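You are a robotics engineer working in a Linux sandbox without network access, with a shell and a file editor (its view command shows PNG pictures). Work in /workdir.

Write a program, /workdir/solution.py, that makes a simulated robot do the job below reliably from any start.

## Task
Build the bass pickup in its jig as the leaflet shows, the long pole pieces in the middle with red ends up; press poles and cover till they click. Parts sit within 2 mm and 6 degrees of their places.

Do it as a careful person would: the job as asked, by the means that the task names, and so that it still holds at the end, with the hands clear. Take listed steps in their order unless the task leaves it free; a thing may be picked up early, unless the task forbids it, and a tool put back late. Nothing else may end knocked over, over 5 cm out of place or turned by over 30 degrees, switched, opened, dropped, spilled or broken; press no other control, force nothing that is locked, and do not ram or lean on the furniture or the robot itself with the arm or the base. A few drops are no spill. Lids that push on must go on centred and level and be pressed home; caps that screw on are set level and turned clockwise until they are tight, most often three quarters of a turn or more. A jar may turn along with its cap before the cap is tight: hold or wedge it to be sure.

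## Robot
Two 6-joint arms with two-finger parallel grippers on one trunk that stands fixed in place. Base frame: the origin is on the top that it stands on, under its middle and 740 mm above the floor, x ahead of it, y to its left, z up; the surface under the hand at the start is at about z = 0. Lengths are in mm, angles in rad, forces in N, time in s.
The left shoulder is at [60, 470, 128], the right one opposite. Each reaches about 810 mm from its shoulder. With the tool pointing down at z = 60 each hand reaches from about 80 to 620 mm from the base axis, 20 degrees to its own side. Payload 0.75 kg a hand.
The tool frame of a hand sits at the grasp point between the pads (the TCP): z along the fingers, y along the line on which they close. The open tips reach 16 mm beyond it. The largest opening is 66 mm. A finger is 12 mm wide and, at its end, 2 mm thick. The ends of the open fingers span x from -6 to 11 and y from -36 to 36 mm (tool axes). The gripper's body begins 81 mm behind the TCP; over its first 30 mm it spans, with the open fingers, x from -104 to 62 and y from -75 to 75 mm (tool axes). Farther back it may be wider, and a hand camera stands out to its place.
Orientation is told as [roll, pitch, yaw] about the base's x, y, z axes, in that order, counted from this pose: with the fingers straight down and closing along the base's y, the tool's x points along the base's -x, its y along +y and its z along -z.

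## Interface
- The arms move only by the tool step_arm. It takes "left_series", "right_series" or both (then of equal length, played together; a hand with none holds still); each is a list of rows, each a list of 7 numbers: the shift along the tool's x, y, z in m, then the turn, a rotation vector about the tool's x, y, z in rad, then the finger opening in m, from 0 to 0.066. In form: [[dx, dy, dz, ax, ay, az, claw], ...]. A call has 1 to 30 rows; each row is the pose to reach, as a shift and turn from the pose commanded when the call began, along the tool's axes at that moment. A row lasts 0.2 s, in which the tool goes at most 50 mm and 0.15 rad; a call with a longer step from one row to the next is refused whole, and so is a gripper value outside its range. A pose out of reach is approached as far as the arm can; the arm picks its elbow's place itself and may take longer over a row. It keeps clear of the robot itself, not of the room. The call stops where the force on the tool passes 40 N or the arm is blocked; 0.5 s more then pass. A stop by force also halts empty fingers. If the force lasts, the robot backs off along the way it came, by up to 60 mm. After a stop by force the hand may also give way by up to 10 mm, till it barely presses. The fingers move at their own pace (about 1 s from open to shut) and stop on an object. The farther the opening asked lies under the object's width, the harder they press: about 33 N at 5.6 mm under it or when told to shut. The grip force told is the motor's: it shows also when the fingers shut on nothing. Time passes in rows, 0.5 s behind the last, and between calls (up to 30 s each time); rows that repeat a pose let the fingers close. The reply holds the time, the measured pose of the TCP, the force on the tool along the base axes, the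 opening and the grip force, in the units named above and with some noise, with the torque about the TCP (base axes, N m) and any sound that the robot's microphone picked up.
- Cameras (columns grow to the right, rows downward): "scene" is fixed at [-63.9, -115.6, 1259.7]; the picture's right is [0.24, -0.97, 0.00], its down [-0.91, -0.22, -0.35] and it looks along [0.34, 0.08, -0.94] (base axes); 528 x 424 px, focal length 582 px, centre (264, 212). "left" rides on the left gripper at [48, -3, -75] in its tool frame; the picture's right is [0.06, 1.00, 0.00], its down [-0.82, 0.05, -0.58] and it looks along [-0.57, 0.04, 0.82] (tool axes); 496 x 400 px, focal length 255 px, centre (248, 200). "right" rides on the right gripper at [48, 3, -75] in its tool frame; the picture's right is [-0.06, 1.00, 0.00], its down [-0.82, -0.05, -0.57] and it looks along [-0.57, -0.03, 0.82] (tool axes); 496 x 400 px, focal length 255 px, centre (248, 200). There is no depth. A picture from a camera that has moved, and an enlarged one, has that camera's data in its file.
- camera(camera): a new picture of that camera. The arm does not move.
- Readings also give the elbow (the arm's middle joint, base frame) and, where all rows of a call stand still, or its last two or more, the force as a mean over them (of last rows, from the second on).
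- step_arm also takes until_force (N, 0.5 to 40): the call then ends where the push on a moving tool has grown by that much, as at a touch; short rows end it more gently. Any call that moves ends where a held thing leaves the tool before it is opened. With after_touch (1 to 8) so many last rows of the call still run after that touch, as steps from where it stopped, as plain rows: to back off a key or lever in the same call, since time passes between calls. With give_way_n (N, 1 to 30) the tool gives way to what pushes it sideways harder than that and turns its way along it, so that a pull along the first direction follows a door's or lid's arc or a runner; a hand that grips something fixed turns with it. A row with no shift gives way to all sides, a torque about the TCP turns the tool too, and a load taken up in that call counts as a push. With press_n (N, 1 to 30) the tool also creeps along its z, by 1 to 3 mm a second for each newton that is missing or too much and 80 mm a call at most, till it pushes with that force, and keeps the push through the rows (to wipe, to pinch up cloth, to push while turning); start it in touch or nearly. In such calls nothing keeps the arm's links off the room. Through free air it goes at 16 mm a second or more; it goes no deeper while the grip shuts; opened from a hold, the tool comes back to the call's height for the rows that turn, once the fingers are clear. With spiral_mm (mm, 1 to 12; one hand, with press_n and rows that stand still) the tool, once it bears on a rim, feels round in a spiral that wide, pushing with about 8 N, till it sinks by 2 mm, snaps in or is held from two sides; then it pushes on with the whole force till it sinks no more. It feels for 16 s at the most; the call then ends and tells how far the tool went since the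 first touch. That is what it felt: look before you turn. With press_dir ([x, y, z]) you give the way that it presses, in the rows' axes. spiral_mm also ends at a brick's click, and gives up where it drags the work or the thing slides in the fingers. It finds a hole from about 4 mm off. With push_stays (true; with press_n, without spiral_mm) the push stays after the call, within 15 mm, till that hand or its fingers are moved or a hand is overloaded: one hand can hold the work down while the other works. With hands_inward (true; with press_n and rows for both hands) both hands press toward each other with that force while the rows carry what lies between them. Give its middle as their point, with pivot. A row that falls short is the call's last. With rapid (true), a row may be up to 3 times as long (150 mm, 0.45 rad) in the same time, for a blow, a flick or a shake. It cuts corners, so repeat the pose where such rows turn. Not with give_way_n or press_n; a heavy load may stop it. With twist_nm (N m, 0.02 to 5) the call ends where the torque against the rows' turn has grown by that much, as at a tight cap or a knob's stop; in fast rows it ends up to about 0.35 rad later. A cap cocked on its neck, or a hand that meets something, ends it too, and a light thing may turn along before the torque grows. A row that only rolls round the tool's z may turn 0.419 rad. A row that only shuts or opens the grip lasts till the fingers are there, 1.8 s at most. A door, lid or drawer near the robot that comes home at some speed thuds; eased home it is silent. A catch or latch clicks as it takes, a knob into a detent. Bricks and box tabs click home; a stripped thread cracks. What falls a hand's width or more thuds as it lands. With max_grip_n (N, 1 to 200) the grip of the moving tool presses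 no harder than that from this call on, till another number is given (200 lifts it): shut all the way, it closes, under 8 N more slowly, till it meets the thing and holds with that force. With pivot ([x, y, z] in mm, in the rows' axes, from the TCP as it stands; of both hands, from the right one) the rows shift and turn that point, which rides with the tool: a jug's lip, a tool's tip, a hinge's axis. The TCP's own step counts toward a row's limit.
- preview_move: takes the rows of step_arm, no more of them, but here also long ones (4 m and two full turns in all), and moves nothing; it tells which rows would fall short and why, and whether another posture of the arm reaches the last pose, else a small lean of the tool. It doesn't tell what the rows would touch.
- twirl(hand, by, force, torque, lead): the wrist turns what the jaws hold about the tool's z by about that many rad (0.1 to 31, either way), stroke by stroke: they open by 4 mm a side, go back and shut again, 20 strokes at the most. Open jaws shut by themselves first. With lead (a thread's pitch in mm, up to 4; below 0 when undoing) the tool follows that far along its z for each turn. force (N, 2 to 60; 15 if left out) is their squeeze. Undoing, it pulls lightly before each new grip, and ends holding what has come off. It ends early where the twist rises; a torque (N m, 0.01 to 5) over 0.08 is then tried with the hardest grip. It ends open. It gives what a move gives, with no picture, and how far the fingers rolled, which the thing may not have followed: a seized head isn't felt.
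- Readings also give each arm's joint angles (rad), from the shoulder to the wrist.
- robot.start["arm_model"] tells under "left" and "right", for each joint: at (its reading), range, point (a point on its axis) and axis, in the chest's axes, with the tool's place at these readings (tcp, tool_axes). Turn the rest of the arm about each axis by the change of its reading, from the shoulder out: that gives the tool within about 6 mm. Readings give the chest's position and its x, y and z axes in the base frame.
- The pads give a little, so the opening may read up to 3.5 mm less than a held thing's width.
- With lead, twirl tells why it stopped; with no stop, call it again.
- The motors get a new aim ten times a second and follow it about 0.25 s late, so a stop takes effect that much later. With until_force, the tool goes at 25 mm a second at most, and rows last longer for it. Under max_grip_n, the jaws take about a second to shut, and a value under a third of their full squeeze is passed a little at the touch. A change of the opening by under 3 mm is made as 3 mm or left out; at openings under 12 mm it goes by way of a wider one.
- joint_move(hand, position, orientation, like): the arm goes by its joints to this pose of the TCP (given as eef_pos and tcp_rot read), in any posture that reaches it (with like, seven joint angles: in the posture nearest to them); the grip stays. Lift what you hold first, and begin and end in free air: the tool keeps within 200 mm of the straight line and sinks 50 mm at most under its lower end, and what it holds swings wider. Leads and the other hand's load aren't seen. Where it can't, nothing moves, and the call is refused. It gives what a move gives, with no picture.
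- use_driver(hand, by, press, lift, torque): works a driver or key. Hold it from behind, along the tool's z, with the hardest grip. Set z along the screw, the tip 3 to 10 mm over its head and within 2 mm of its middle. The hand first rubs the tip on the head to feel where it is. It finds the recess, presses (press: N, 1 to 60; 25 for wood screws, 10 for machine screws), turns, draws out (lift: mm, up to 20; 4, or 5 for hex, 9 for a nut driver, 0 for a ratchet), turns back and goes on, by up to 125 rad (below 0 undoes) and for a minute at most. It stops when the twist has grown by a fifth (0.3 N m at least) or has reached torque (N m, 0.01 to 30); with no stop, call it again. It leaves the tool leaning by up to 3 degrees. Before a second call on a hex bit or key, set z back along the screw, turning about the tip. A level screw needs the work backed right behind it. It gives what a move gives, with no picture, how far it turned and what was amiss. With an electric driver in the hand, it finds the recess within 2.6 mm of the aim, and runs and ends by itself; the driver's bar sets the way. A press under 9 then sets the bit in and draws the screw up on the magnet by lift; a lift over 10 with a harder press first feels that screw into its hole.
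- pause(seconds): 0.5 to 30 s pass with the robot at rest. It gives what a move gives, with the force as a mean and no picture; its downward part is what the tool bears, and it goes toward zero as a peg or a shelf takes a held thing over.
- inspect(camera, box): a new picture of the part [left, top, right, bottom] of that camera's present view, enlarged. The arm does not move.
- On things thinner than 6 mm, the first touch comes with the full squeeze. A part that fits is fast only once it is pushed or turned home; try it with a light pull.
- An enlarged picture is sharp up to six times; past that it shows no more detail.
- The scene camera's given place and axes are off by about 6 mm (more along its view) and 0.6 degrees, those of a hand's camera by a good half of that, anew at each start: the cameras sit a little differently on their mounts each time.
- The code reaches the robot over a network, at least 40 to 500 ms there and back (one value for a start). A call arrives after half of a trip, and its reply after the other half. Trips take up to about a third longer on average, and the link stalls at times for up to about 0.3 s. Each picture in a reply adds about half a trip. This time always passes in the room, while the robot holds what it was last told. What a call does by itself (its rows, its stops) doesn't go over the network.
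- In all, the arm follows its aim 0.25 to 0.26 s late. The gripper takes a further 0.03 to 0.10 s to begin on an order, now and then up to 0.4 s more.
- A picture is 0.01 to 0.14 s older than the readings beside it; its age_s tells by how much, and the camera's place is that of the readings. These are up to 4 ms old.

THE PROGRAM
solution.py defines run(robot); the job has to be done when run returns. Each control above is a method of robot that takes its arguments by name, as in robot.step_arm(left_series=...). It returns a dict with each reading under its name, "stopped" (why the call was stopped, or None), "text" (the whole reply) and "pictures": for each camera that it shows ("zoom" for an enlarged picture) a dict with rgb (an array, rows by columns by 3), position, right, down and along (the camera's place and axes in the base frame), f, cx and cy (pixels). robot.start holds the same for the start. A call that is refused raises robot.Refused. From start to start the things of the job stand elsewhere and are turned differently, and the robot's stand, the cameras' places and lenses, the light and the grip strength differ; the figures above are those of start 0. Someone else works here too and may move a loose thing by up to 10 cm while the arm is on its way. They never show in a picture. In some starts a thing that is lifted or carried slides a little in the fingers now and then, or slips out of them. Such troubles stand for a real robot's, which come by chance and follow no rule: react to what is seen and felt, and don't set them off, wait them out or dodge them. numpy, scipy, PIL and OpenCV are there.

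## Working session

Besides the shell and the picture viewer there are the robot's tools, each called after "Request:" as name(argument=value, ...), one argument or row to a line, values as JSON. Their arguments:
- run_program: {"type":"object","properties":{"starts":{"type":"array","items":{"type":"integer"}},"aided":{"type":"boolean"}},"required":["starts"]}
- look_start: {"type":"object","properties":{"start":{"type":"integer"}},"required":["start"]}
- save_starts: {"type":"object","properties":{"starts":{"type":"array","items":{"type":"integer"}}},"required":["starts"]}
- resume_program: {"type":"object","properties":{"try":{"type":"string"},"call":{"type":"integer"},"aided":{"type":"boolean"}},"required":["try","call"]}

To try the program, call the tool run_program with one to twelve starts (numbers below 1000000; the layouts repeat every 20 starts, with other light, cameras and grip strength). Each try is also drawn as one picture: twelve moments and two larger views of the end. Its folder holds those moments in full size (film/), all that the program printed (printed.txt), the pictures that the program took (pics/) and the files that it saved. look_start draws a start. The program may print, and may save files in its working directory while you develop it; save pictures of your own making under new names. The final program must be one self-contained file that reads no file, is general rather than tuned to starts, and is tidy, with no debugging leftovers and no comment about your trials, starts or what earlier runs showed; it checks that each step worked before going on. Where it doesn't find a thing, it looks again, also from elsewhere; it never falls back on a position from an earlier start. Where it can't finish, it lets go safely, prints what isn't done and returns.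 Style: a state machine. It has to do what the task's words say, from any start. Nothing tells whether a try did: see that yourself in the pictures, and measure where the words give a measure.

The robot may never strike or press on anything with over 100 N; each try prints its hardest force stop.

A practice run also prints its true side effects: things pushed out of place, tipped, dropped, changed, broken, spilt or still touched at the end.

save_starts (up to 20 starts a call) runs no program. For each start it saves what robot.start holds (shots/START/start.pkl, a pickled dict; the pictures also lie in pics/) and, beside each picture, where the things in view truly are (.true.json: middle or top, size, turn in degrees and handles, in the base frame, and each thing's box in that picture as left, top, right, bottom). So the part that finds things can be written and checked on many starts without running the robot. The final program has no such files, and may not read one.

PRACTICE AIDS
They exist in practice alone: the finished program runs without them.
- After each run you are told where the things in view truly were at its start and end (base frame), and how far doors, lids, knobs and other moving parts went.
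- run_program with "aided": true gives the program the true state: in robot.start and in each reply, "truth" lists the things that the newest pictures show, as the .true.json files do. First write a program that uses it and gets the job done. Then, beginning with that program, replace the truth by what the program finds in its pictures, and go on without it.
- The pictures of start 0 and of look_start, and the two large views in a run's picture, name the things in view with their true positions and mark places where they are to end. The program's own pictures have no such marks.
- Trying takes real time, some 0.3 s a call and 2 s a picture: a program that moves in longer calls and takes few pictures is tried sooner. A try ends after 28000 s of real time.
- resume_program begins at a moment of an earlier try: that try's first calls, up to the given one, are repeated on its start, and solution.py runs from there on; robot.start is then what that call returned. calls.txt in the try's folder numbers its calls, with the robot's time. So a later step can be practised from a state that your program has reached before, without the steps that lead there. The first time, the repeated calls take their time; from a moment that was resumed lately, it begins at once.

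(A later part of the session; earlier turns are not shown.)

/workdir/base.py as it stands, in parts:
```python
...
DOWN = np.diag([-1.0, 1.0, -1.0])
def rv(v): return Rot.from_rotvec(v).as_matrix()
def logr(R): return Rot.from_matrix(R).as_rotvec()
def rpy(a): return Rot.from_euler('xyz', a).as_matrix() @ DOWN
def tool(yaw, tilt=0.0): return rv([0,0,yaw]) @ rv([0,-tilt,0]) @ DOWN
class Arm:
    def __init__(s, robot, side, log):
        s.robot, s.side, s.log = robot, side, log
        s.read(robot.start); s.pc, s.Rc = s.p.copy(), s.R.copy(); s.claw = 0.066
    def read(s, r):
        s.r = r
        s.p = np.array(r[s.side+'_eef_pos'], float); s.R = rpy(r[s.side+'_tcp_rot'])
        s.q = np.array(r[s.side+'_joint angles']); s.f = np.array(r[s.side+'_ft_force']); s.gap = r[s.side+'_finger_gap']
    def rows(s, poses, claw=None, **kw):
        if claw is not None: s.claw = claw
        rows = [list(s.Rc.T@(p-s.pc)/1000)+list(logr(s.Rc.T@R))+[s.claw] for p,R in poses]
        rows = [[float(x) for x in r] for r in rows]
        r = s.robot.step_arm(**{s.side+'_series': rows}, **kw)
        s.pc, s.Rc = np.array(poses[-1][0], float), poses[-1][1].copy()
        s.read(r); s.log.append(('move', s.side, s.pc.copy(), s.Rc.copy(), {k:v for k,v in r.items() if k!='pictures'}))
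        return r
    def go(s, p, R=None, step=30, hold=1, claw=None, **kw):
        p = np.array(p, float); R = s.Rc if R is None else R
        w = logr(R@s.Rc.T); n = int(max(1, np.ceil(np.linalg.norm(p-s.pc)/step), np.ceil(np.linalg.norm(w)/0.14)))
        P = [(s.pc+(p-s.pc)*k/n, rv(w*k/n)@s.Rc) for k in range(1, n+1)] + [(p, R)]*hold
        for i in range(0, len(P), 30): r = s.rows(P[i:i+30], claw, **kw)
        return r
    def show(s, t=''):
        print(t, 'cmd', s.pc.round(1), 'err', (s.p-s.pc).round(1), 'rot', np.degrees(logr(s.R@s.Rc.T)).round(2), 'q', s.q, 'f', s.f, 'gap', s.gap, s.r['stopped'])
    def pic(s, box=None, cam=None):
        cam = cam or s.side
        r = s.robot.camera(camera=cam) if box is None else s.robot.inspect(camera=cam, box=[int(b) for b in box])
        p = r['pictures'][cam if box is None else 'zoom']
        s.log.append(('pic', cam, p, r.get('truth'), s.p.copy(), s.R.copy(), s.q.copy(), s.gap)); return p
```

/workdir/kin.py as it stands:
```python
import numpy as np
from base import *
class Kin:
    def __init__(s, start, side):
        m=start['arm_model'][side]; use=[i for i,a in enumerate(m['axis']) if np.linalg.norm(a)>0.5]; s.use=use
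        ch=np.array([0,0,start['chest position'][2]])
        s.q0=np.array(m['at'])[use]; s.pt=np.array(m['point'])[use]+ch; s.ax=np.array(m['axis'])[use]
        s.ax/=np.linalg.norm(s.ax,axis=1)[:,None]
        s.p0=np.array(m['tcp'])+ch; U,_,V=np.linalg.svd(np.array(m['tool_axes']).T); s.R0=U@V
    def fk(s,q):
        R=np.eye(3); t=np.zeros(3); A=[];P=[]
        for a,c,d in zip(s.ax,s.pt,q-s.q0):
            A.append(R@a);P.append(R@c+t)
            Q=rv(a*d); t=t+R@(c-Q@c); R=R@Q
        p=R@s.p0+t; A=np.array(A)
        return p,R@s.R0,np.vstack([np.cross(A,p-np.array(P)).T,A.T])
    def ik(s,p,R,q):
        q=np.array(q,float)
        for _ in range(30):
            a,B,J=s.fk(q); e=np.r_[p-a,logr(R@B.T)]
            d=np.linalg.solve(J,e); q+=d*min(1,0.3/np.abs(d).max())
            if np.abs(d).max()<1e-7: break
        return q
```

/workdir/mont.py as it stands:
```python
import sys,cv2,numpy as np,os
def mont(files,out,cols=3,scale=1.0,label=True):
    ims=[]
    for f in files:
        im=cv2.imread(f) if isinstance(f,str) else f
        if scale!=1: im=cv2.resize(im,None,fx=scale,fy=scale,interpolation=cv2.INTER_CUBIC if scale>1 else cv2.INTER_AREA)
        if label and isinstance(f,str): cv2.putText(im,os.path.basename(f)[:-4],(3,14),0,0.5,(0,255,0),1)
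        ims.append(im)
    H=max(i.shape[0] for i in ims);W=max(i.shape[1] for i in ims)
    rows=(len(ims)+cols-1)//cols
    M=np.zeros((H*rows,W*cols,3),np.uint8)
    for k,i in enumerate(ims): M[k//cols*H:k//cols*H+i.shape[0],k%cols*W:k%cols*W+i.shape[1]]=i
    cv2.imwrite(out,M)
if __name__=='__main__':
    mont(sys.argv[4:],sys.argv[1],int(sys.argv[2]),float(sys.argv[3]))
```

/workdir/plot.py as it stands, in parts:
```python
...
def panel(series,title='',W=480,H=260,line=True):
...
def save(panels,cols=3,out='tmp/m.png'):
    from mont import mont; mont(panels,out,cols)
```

View /workdir/tmp/m.png

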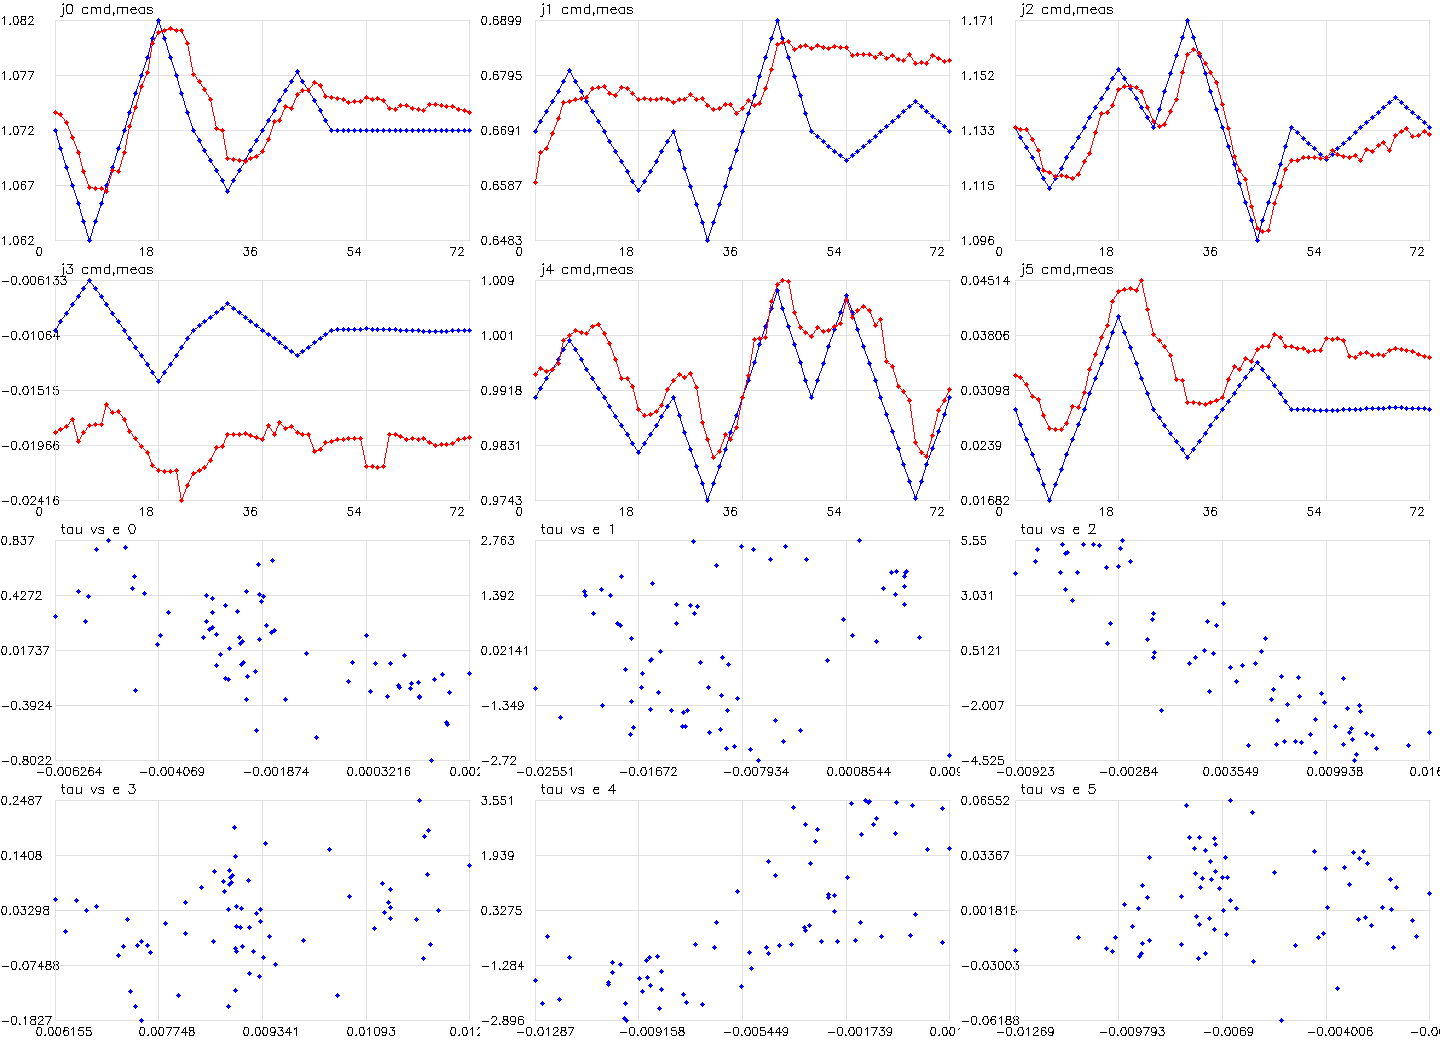

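```bash
cd /workdir; python3 - <<'EOF'
s=open('base.py').read()
s=s.replace("s.pc, s.Rc = s.p.copy(), s.R.copy()","s.pc, s.Rc = s.p.copy(), DOWN.copy()")
open('base.py','w').write(s)
EOF
cat > exp.py <<'EOF'
def run(robot):
    log=[]; L=Arm(robot,'left',log); R=Arm(robot,'right',log); K=Kin(robot.start,'left')
    L.go([300,300,230])
    def tiles(A,n=2,box=(60,0,436,300)):
        A.pic()
        w=(box[2]-box[0])/n; h=(box[3]-box[1])/n
        for j in range(n):
            for i in range(n): A.pic(box=[box[0]+i*w,box[1]+j*h,box[0]+(i+1)*w,box[1]+(j+1)*h])
    for p,yaw,tilt in [([375,-50,95],0,-10),([345,-20,95],90,-10),([355,-50,70],0,0),([420,-140,80],0,-15),([393,-110,70],90,-10),([240,-132,90],0,-20),([211,-110,90],90,-10)]:
        R.go([p[0],p[1],130],tool(np.radians(yaw),np.radians(tilt))); R.go(p,hold=3); R.show(); tiles(R,2,(124,0,372,200))
    R.go([211,-110,150]); R.go([300,-300,230],tool(0))
    T=tool(np.radians(-70),np.radians(22))
    L.go([345,-50,130],T); L.go([345,-50,85],T,claw=0.0095,hold=5); L.show()
    c0=K.ik(L.pc,L.Rc,L.q[K.use])
    log.append(('sweep',))
    for j,st,n in [(0,0.0006,10),(1,0.004,7),(2,0.003,7),(3,0.003,6),(4,0.002,7),(5,0.003,5)]:
        c=c0.copy()
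        for k,d in enumerate([1]*n+[-1]*2*n+[1]*n):
            c[j]+=d*st; p,Rr,_=K.fk(c); L.rows([(p,Rr)]); log.append(('j',j,c.copy()))
            if k%3==0: L.pic(box=[124,0,372,200])
    pickle.dump(log,open('log.pkl','wb'))
EOF
(cat base.py; grep -v '^from base' kin.py; cat exp.py) > solution.py
```

```text
(no output)
```

Request:
run_program(
  starts=[0],
  aided=true,
)

```text
start 0: the program ran to its end; ended at 225 s after 281 calls; force stops 0; side effects: none; picture: runs/005_start0/film.png
truly, at the start (base frame, mm): pickup coil middle [393.0, -140.0, 18.0], turned -3.0 degrees; pickup coil middle [486.0, -223.0, 18.0], turned -98.0 degrees; short pole piece middle [380.0, 165.0, 23.0], turned -90.0 degrees; long pole piece middle [425.0, 165.0, 25.0], turned -90.0 degrees; long pole piece middle [335.0, 165.0, 25.0], turned -90.0 degrees; short pole piece middle [380.0, 81.0, 23.0], turned -90.0 degrees; short pole piece middle [425.0, 81.0, 23.0], turned -90.0 degrees; long pole piece middle [380.0, 123.0, 25.0], turned -90.0 degrees; long pole piece middle [425.0, 123.0, 25.0], turned -90.0 degrees; short pole piece middle [335.0, 123.0, 23.0], turned -90.0 degrees; pickup cover middle [211.0, -132.0, 18.0], turned -89.0 degrees; pickup baseplate middle [345.0, -50.0, 29.0], turned -90.0 degrees; pickup project board middle [365.0, -50.0, 16.0], turned -90.0 degrees; pickup leaflet middle [636.0, -56.0, 133.0], turned -88.0 degrees; tour t-shirt middle [364.0, 436.0, 35.0], its own corners (two of the hem, then the upper outer ends) [[388.0, 376.0, 1.0], [341.0, 427.0, 1.0], [375.0, 542.0, 1.0], [403.0, 460.0, 1.0]], the middle of its top edge [386.0, 452.0, 77.0], 17% lying open
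truly, at the end (base frame, mm): pickup coil middle [393.0, -140.0, 18.0], turned -3.0 degrees; pickup coil middle [486.0, -223.0, 18.0], turned -98.0 degrees; short pole piece middle [380.0, 165.0, 23.0], turned -90.0 degrees; long pole piece middle [425.0, 165.0, 25.0], turned -90.0 degrees; long pole piece middle [335.0, 165.0, 25.0], turned -90.0 degrees; short pole piece middle [380.0, 81.0, 23.0], turned -90.0 degrees; short pole piece middle [425.0, 81.0, 23.0], turned -90.0 degrees; long pole piece middle [380.0, 123.0, 25.0], turned -90.0 degrees; long pole piece middle [425.0, 123.0, 25.0], turned -90.0 degrees; short pole piece middle [335.0, 123.0, 23.0], turned -90.0 degrees; pickup cover middle [211.0, -132.0, 18.0], turned -89.0 degrees; pickup baseplate middle [345.0, -50.0, 29.0], turned -90.0 degrees; pickup project board middle [365.0, -50.0, 16.0], turned -90.0 degrees; pickup leaflet middle [636.0, -56.0, 133.0], turned -88.0 degrees; orange patch plug middle [292.0, -489.0, 7.0], turned 172.0 degrees; orange patch plug middle [328.0, -489.0, 7.0], turned 11.0 degrees
 cmd [375. -50.  95.] err [-0.5 -0.4  7.2] rot [ 0.   -0.2   0.11] q [0.878 0.738 0.    0.869 0.131 1.644 0.878] f [4.5 6.6 5.7] gap 66.1 None
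 cmd [345. -20.  95.] err [ 0.1 -1.3 -9.3] rot [-1.69  0.67 -0.  ] q [ 1.04   0.869  0.     0.686 -0.094  1.77  -0.543] f [13.  21.9  3.4] gap 66.1 None
 cmd [355. -50.  70.] err [-1.3 -0.2  4. ] rot [-0.11 -0.    0.23] q [0.96  0.609 0.    1.185 0.    1.349 0.956] f [3.3 6.7 5.3] gap 66.1 None
 cmd [ 420. -140.   80.] err [-1.2  0.6  6.9] rot [ 0.17 -0.1   0.01] q [0.677 0.658 0.    1.079 0.166 1.609 0.665] f [4.5 4.4 6.3] gap 66.1 None
 cmd [ 393. -110.   70.] err [-1.3 -1.   3. ] rot [-0.08  0.28  0.25] q [ 0.869  0.623  0.     1.173 -0.11   1.485 -0.689] f [5.3 6.7 4.4] gap 66.1 None
 cmd [ 240. -132.   90.] err [ 1.1 -0.2  8.5] rot [-0.11 -0.4  -0.13] q [0.937 0.284 0.    1.672 0.278 1.401 0.862] f [2.5 1.6 5.1] gap 66.1 None
 cmd [ 211. -110.   90.] err [-0.4 -0.1 10.3] rot [ 0.15 -0.11  0.15] q [ 1.206  0.279  0.     1.641 -0.065  1.382 -0.349] f [1.4 4.3 5.8] gap 66.1 None
 cmd [345. -50.  85.] err [-1.  -0.1  4.1] rot [0.27 0.1  0.1 ] q [ 1.051  0.634  0.     1.138  0.073  0.997 -0.199] f [ 1.3 -3.1  3.9] gap 8.8 None
```

```bash
cd /workdir; cat > an2.py <<'EOF'
from kin import *
from plot import *
st=pickle.load(open('shots/0/start.pkl','rb')); K=Kin(st,'left')
log=pickle.load(open('runs/005_start0/log.pkl','rb'))
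D={j:[] for j in range(6)}
for a,b in zip(log,log[1:]):
    if b[0]=='j':
        r=a[4]; q=np.array(r['left_joint angles'])[K.use]; p=np.array(r['left_eef_pos']); j=b[1]
        D[j].append((b[2][j],K.ik(p,rpy(r['left_tcp_rot']),q)[j],q[j],p))
P=[]
for j in range(6):
    c=np.array([d[0] for d in D[j]]); q=np.array([d[1] for d in D[j]]); p=np.array([d[3] for d in D[j]])
    P.append(panel([(c,q),(c,[d[2] for d in D[j]]),(c,c)],f'j{j} q vs c'))
for j in range(6):
    p=np.array([d[3] for d in D[j]]);p-=p[0]; P.append(panel([p[:,0],p[:,1],p[:,2]],f'j{j} xyz'))
save(P)
EOF
python3 an2.py; ls runs/005_start0/pics/*.png | head -40 | xargs -n1 basename | tr '\n' ' '
```

```text
000_left.png 000_right.png 000_scene.png 005_right.png 006_zoom.png 007_zoom.png 008_zoom.png 009_zoom.png 013_right.png 014_zoom.png 015_zoom.png 016_zoom.png 017_zoom.png 021_right.png 022_zoom.png 023_zoom.png 024_zoom.png 025_zoom.png 029_right.png 030_zoom.png 031_zoom.png 032_zoom.png 033_zoom.png 037_right.png 038_zoom.png 039_zoom.png 040_zoom.png 041_zoom.png 045_right.png 046_zoom.png 047_zoom.png 048_zoom.png 049_zoom.png 053_right.png 054_zoom.png 055_zoom.png 056_zoom.png 057_zoom.png 065_zoom.png 069_zoom.png 
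```

View /workdir/tmp/m.png

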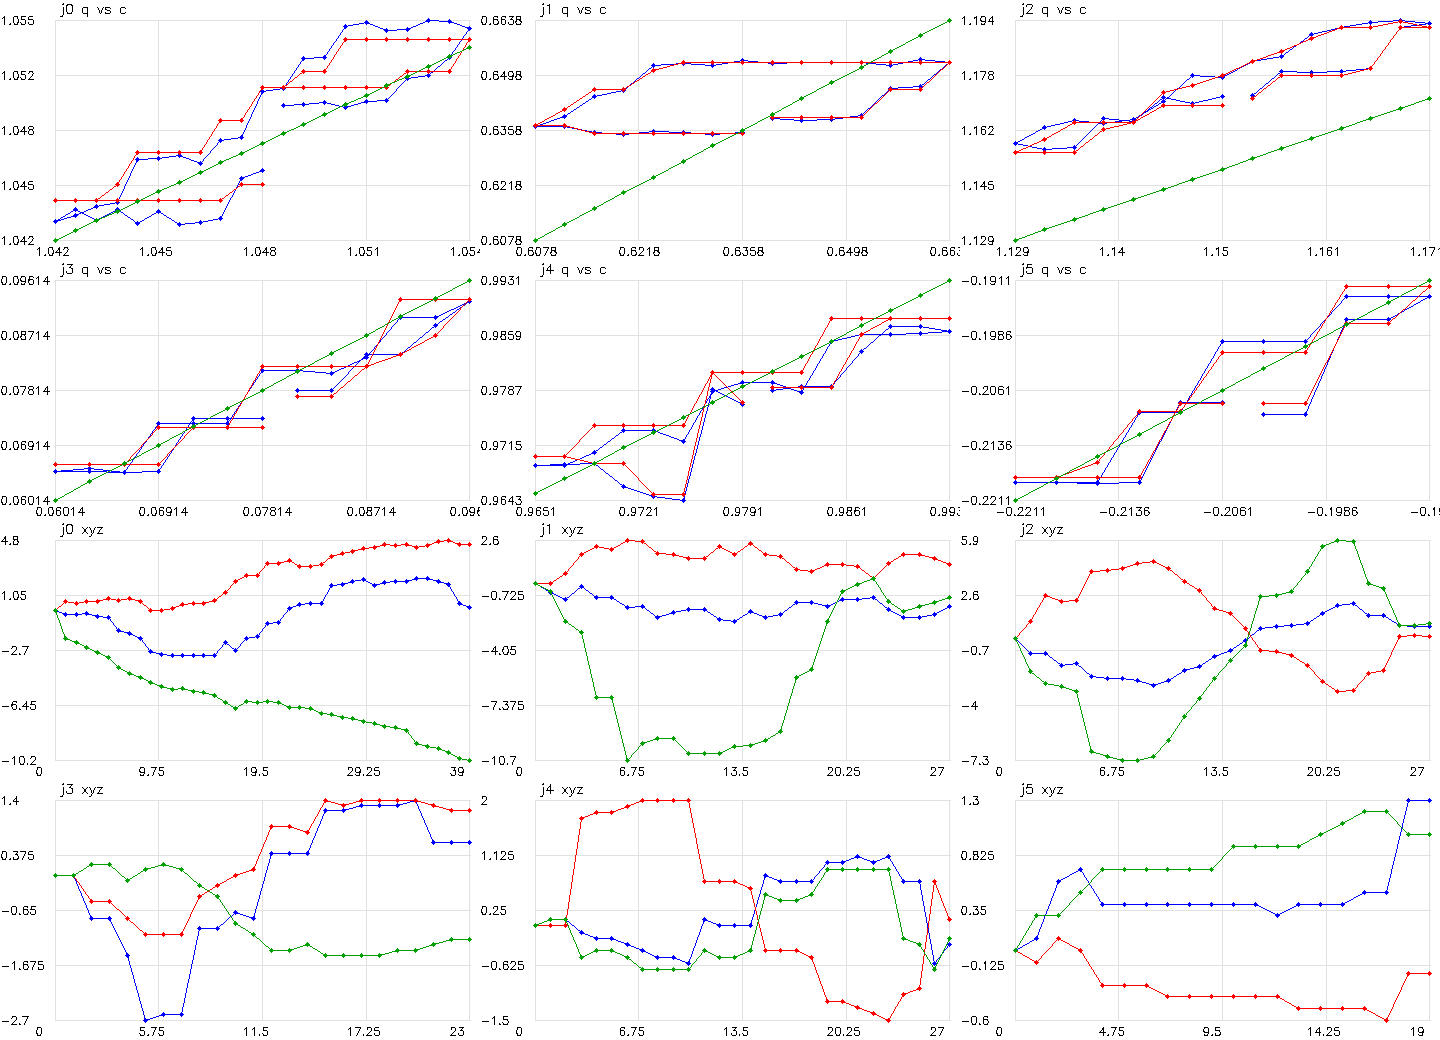

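```bash
cd /workdir; cat > an2.py <<'EOF'
from kin import *
from plot import *
st=pickle.load(open('shots/0/start.pkl','rb')); K=Kin(st,'left')
log=pickle.load(open('runs/005_start0/log.pkl','rb'))
C=[];Q=[];E=[];F=[];W=[]
for a,b in zip(log,log[1:]):
    if b[0]=='j':
        r=a[4]; q=np.array(r['left_joint angles'])[K.use]; p=np.array(r['left_eef_pos'])
        C.append(b[2]);Q.append(q);E.append(p-a[2]);F.append(r['left_ft_force']);W.append(np.degrees(logr(rpy(r['left_tcp_rot'])@a[3].T)))
C,Q,E,F,W=map(np.array,(C,Q,E,F,W))
save([panel([C[:,j],Q[:,j]],f'j{j}') for j in range(6)]+[panel(list(E.T),'err'),panel(list(F.T),'F'),panel(list(W.T),'rot err')])
print(a[4]['text'] if a[0]=='move' else '')
EOF
python3 an2.py
```

```text
time: 224.7
left_eef_pos: [343.6, -44.7, 78.1]
left_tcp_rot: [0.003, -0.363, -1.225]
left_ft_force: [2.2, -2.6, 1.9]
left_wrist_torque: [0.19, 0.16, -0.04]
left_finger_gap: 8.8
left_grasp_force: 0.1
left_joint angles: [1.047, 0.635, 0.0, 1.168, 0.072, 0.983, -0.208]
left_elbow: [172.9, 274.0, 334.0]
right_eef_pos: [300.7, -300.6, 235.1]
right_tcp_rot: [-0.002, 0.011, 0.002]
right_ft_force: [0.0, -0.2, 0.1]
right_wrist_torque: [-0.02, -0.04, -0.01]
right_finger_gap: 66.1
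right_grasp_force: 0.0
right_joint angles: [0.611, -0.209, 0.0, 1.777, 0.005, 1.583, 0.607]
right_elbow: [56.8, -472.0, 434.1]
left joints allow a turn about the tool's z of: [2.793, -3.142]
chest position: [-0.2, -0.1, 128.2]
chest axes: [[1.0, 0.0, 0.0], [0.0, 1.0, 0.0], [0.0, 0.0, 1.0]]
```

View /workdir/tmp/m.png

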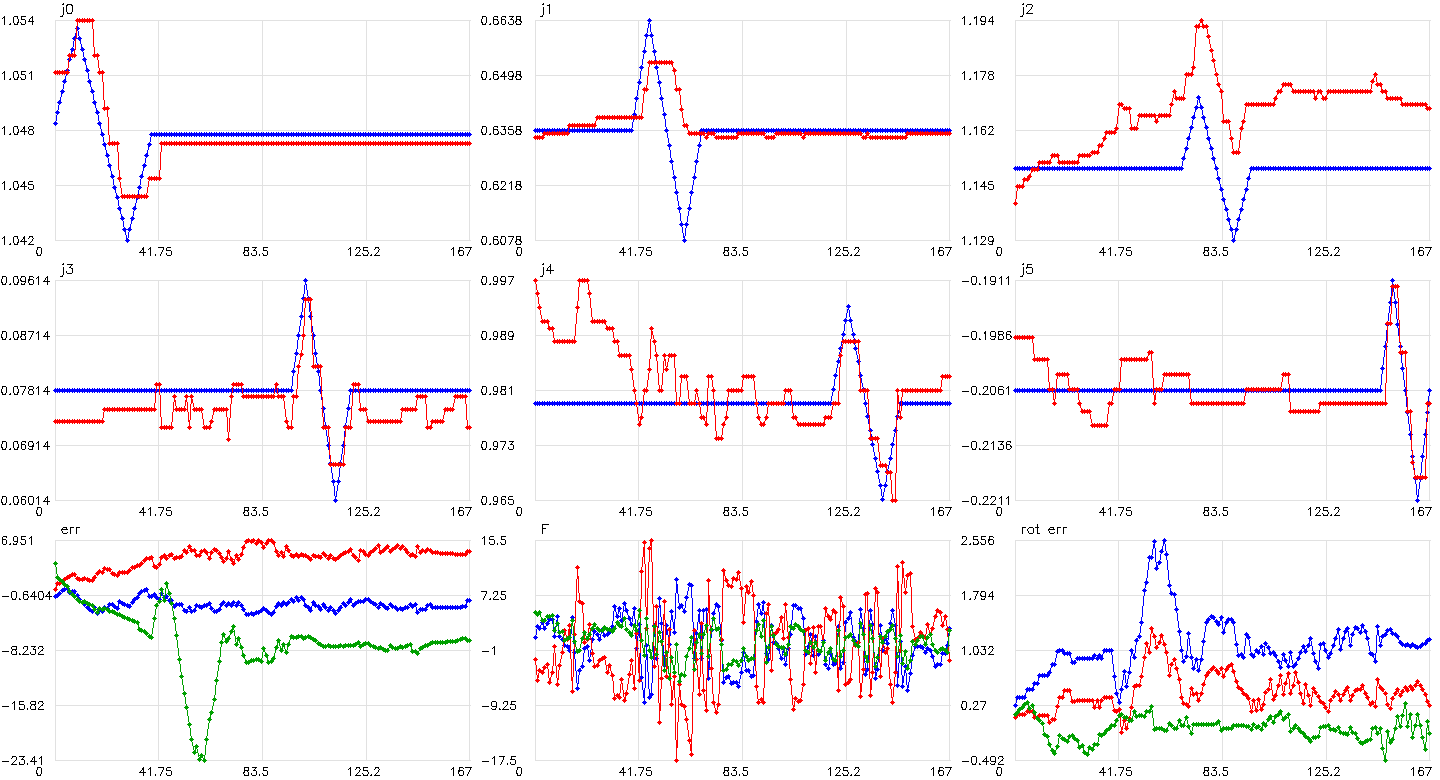

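```bash
cd /workdir; cat > exp.py <<'EOF'
def run(robot):
    log=[]; L=Arm(robot,'left',log); R=Arm(robot,'right',log); K=Kin(robot.start,'left')
    R.go([300,-300,230],tool(0))
    T=tool(np.radians(-61),np.radians(22))
    L.go([345,-50,160],T); L.go([345,-50,110],T,claw=0.0095,hold=5); L.show()
    out=[]
    def rec(t): out.append((t,L.pc.copy(),L.Rc.copy(),L.p.copy(),L.R.copy(),L.q.copy(),L.f.copy()))
    for k in range(8): L.read(robot.pause(seconds=3)); rec('pause')
    for k in range(8): L.go(L.pc,hold=0); rec('still')
    y=T[:,1]
    for d in [1]*22+[-1]*22: L.go(L.pc+0.23*d*y,hold=0); rec('y')
    for d in [1]*14+[-1]*14: L.go(L.pc,L.Rc@rv([0,0,0.0023*d]),hold=0); rec('roll')
    for k in range(20): L.go(L.pc,L.Rc@rv([0,0,0.05*(-1)**k]),hold=0); rec('flip')
    pickle.dump(out,open('log.pkl','wb'))
EOF
(cat base.py; grep -v '^from base' kin.py; cat exp.py) > solution.py
```

```text
(no output)
```

Request:
run_program(
  starts=[0],
)

```text
start 0: the program ran to its end; ended at 128 s after 111 calls; force stops 0; side effects: none; picture: runs/006_start0/film.png
truly, at the start (base frame, mm): pickup coil middle [393.0, -140.0, 18.0], turned -3.0 degrees; pickup coil middle [486.0, -223.0, 18.0], turned -98.0 degrees; short pole piece middle [380.0, 165.0, 23.0], turned -90.0 degrees; long pole piece middle [425.0, 165.0, 25.0], turned -90.0 degrees; long pole piece middle [335.0, 165.0, 25.0], turned -90.0 degrees; short pole piece middle [380.0, 81.0, 23.0], turned -90.0 degrees; short pole piece middle [425.0, 81.0, 23.0], turned -90.0 degrees; long pole piece middle [380.0, 123.0, 25.0], turned -90.0 degrees; long pole piece middle [425.0, 123.0, 25.0], turned -90.0 degrees; short pole piece middle [335.0, 123.0, 23.0], turned -90.0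 degrees; pickup cover middle [211.0, -132.0, 18.0], turned -89.0 degrees; pickup baseplate middle [345.0, -50.0, 29.0], turned -90.0 degrees; pickup project board middle [365.0, -50.0, 16.0], turned -90.0 degrees; pickup leaflet middle [636.0, -56.0, 133.0], turned -88.0 degrees; tour t-shirt middle [364.0, 436.0, 35.0], its own corners (two of the hem, then the upper outer ends) [[388.0, 376.0, 1.0], [341.0, 427.0, 1.0], [375.0, 542.0, 1.0], [403.0, 460.0, 1.0]], the middle of its top edge [386.0, 452.0, 77.0], 17% lying open
truly, at the end (base frame, mm): pickup coil middle [393.0, -140.0, 18.0], turned -3.0 degrees; pickup coil middle [486.0, -223.0, 18.0], turned -98.0 degrees; short pole piece middle [380.0, 165.0, 23.0], turned -90.0 degrees; long pole piece middle [425.0, 165.0, 25.0], turned -90.0 degrees; long pole piece middle [335.0, 165.0, 25.0], turned -90.0 degrees; short pole piece middle [380.0, 81.0, 23.0], turned -90.0 degrees; short pole piece middle [425.0, 81.0, 23.0], turned -90.0 degrees; long pole piece middle [380.0, 123.0, 25.0], turned -90.0 degrees; long pole piece middle [425.0, 123.0, 25.0], turned -90.0 degrees; short pole piece middle [335.0, 123.0, 23.0], turned -90.0 degrees; pickup cover middle [211.0, -132.0, 18.0], turned -89.0 degrees; pickup baseplate middle [345.0, -50.0, 29.0], turned -90.0 degrees; pickup project board middle [365.0, -50.0, 16.0], turned -90.0 degrees; pickup leaflet middle [636.0, -56.0, 133.0], turned -88.0 degrees; orange patch plug middle [292.0, -489.0, 7.0], turned 172.0 degrees; orange patch plug middle [328.0, -489.0, 7.0], turned 11.0 degrees
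 cmd [345. -50. 110.] err [0.2 1.  4.4] rot [0.43 0.05 0.16] q [ 1.07   0.613  0.     1.087 -0.007  1.065  0.01 ] f [ 1.3 -2.6  4.5] gap 8.8 None
```

```bash
cd /workdir; cat > an2.py <<'EOF'
from kin import *
from plot import *
st=pickle.load(open('shots/0/start.pkl','rb')); K=Kin(st,'left')
o=pickle.load(open('runs/006_start0/log.pkl','rb'))
C=np.array([K.ik(a[1],a[2],a[5][K.use]) for a in o]); Q=np.array([a[5][K.use] for a in o]); T=o[0][2]
h=np.array([[np.cos(np.radians(-61)),np.sin(np.radians(-61)),0],T[:,1],[0,0,1]])
P=np.array([h@(a[3]-o[0][1]) for a in o]); PC=np.array([h@(a[1]-o[0][1]) for a in o])
save([panel([C[:,j],Q[:,j]],f'j{j}') for j in range(6)]+[panel([PC[:,i],P[:,i]],'rad tan z'.split()[i]) for i in range(3)])
EOF
python3 an2.py
```

```text
(no output)
```

View /workdir/tmp/m.png

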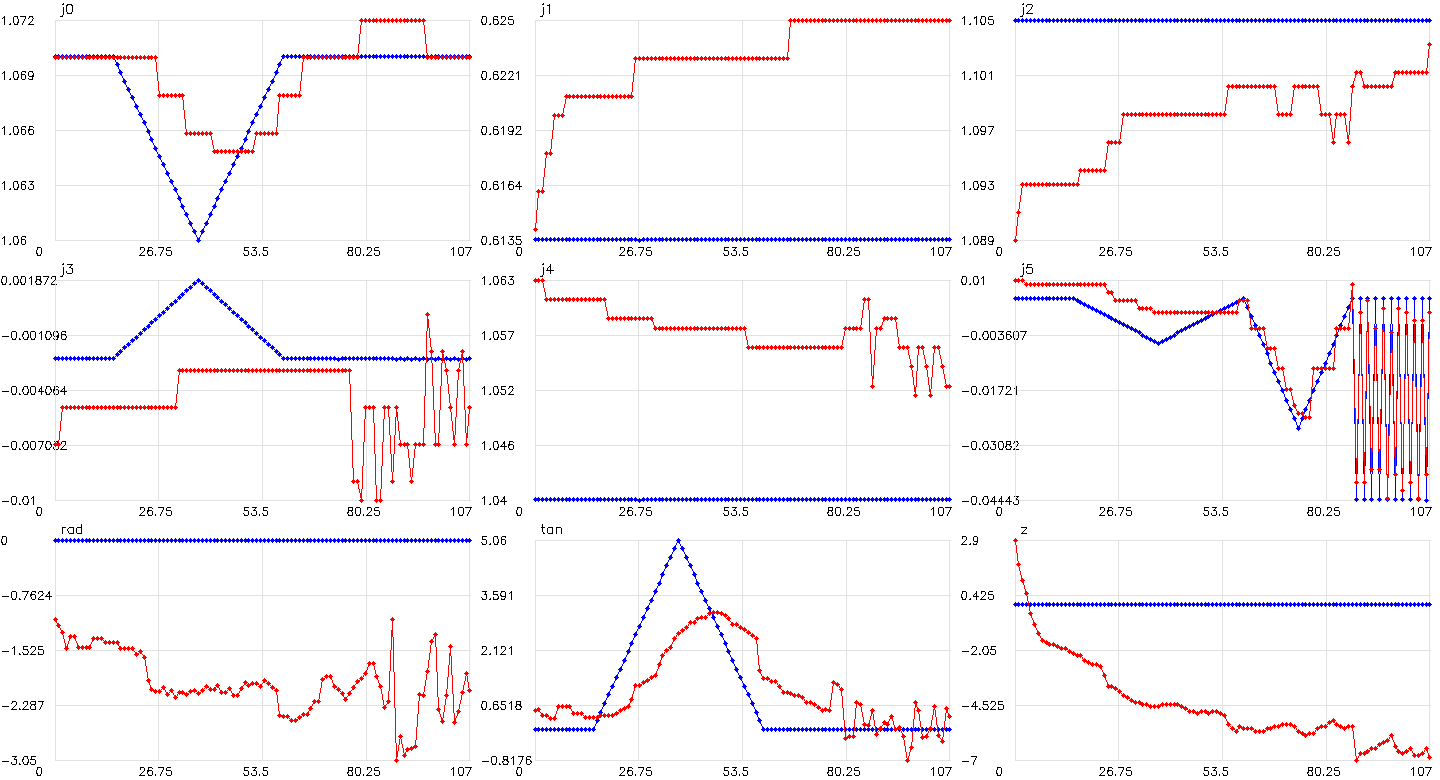

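```bash
cd /workdir
d=runs/005_start0/pics; python3 mont.py tmp/m.png 3 1 $d/005_right.png $d/013_right.png $d/021_right.png $d/029_right.png $d/037_right.png $d/045_right.png $d/053_right.png $d/065_zoom.png
python3 - <<'EOF'
import pickle,numpy as np,cv2
log=pickle.load(open('/workdir/runs/005_start0/log.pkl','rb'))
P=[l for l in log if l[0]=='pic']
for k in range(7):
    t=[P[5*k+i][2] for i in range(1,5)]
    M=np.vstack([np.hstack([t[0]['rgb'],t[1]['rgb']]),np.hstack([t[2]['rgb'],t[3]['rgb']])])
    cv2.imwrite(f'/workdir/tmp/t{k}.png',M[:,:,::-1])
print([(a['f'],a['cx'],a['cy']) for a in t], P[0][2]['f'])
EOF
```

```text
[(1019.3, 496.0, 800.0), (1019.3, 0.0, 800.0), (1019.3, 496.0, 400.0), (1019.3, 0.0, 400.0)] 254.8
```

View /workdir/tmp/m.png

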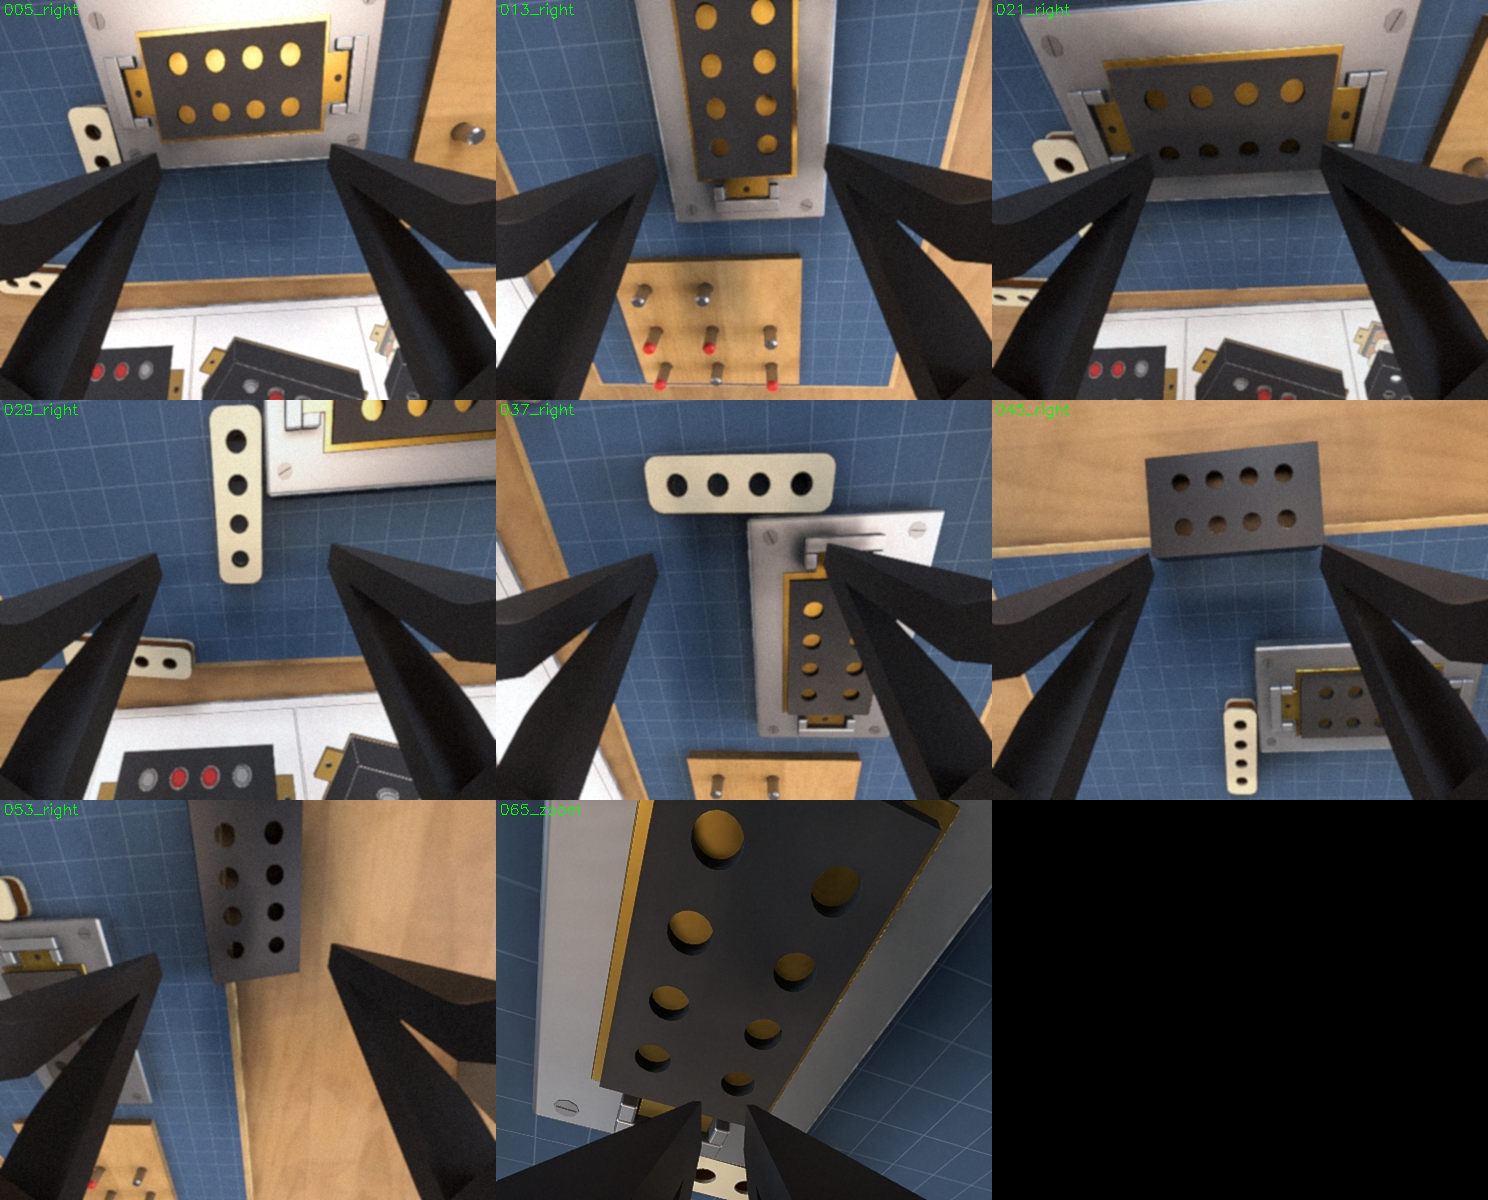

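```bash
cd /workdir; python3 mont.py tmp/m.png 2 0.85 tmp/t0.png tmp/t1.png tmp/t4.png tmp/t5.png
```

```text
(no output)
```

View /workdir/tmp/m.png

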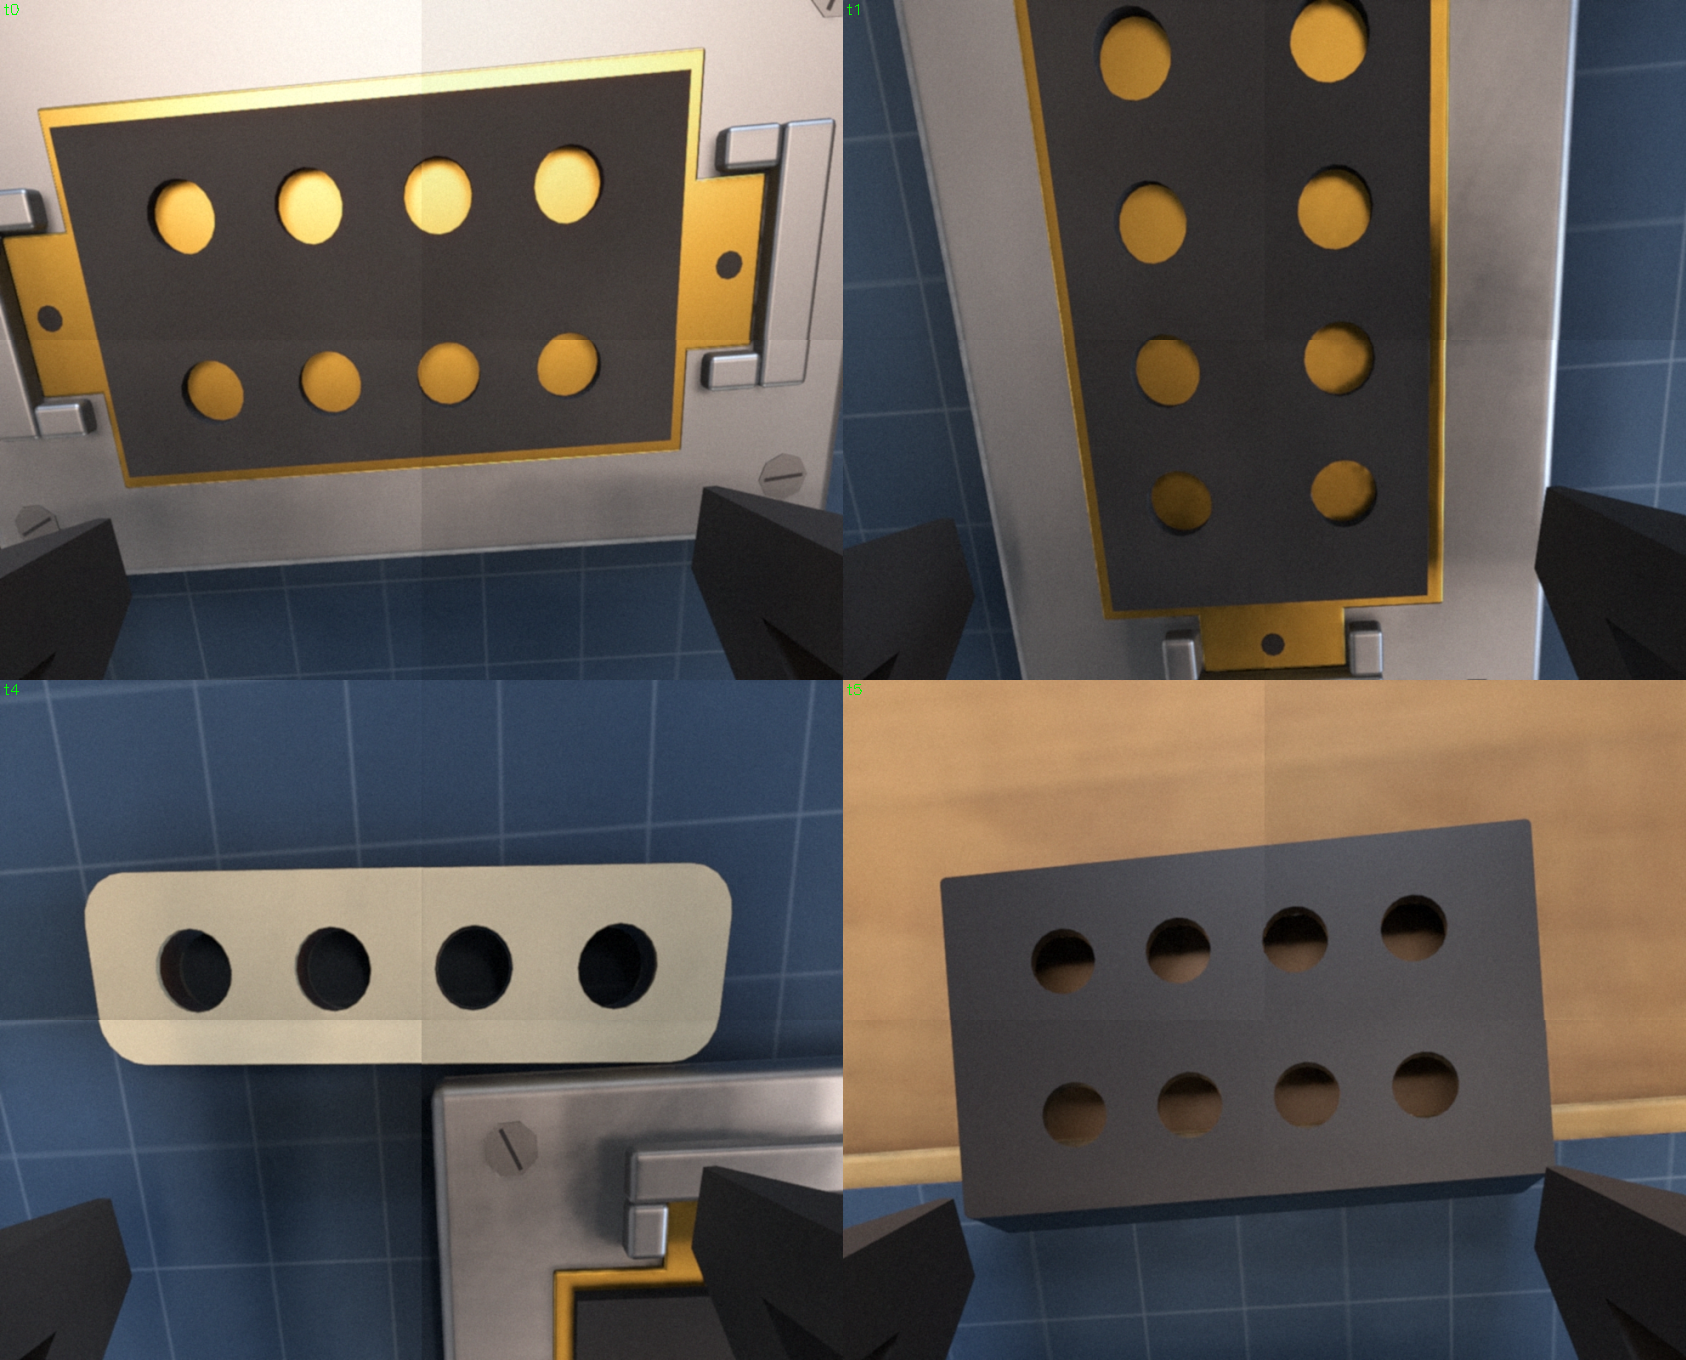

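```bash
cd /workdir; cat > vis0.py <<'EOF'
import numpy as np, cv2, pickle
from base import rv, logr
from scipy.optimize import least_squares
class Cam:
    def __init__(s,p):
        s.rgb=np.asarray(p['rgb']); s.f=p['f']; s.c=np.array([p['cx'],p['cy']])-0.5; s.p=np.array(p['position'],float)
        U,_,V=np.linalg.svd(np.array([p['right'],p['down'],p['along']]).T); s.R=U@V
        im=np.log(cv2.GaussianBlur(s.rgb.astype(np.float32),(0,0),1.0)+8); s.im=im
    def proj(s,P,R=None,p=None):
        X=(np.asarray(P)-(s.p if p is None else p))@(s.R if R is None else R); return s.f*X[...,:2]/X[...,2:]+s.c
    def plane(s,uv,z):
        uv=np.atleast_2d(uv).astype(float); d=np.c_[(uv-s.c)/s.f,np.ones(len(uv))]@s.R.T
        return s.p+d*((z-s.p[2])/d[:,2])[:,None]
    def ortho(s,x0,y0,w,h,z,res):
        X,Y=np.meshgrid(x0+np.arange(int(w*res))/res,y0+h-np.arange(int(h*res))/res)
        uv=s.proj(np.dstack([X,Y,np.full_like(X,z)])).astype(np.float32)
        return cv2.remap(s.rgb,uv[...,0],uv[...,1],cv2.INTER_LINEAR)
    def pnp(s,P,uv):
        f=lambda x:(s.proj(P,rv(x[:3])@s.R,s.p+x[3:])-uv).ravel()
        r=least_squares(f,np.zeros(6)); s.R=rv(r.x[:3])@s.R; s.p=s.p+r.x[3:]; return r
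def mosaics(path='runs/005_start0/log.pkl'):
    log=pickle.load(open(path,'rb')); P=[l for l in log if l[0]=='pic']; out=[]
    for k in range(7):
        t=[P[5*k+i][2] for i in range(1,5)]; d=dict(t[0])
        d['rgb']=np.vstack([np.hstack([t[0]['rgb'],t[1]['rgb']]),np.hstack([t[2]['rgb'],t[3]['rgb']])]); out.append(Cam(d))
    return out,P
EOF
cat > an3.py <<'EOF'
from vis0 import *
np.set_printoptions(precision=2,suppress=True,linewidth=160)
C,P=mosaics()
c=C[0]; S=1/0.85
# brass corners (top face z=29?), clicked roughly then refined below
uv=np.array([[39,109],[704,48],[680,449],[126,487]])*S
W=np.array([[317,-98,28],[317,-2,28],[373,-2,28],[373,-98,28]],float)
R0,p0=c.R.copy(),c.p.copy(); r=c.pnp(W,uv); print(r.fun,np.degrees(r.x[:3]),r.x[3:])
for nm,q,z in [('black',[[50,127],[691,70],[672,440],[130,477]],33),('holes',[[181,216],[309,205],[438,195],[569,184],[212,390],[330,381],[449,373],[569,364]],33),('ear',[[50,319],[729,265]],28),('grid',[[192,600],[291,600],[388,600],[487,600],[585,600],[487,659],[487,578]],12)]:
    print(nm,(c.plane(np.array(q)*S,z)-[345,-50,0])[:,:2].tolist().__repr__() if 0 else (c.plane(np.array(q)*S,z)-[345,-50,0])[:,:2].T)
EOF
python3 an3.py
```

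```text
[ 0.27 -0.24  0.06 -0.29 -0.49  0.15  0.11  0.5 ] [-0.51 -1.58 -0.9 ] [-1.8   7.19 -5.98]
black [[-25.04 -24.91  25.26  25.13]
 [-45.14  45.11  45.39 -45.02]]
holes [[-12.6  -12.62 -12.5  -12.49  12.18  12.15  12.28  12.27]
 [-28.66  -9.52   9.47  28.48 -28.58  -9.42   9.62  28.58]]
ear [[  0.12   0.11]
 [-54.07  53.88]]
grid [[ 55.77  57.12  58.44  59.77  61.09  73.18  55.  ]
 [-45.81 -25.37  -5.42  14.84  34.81  14.32  15.03]]
```

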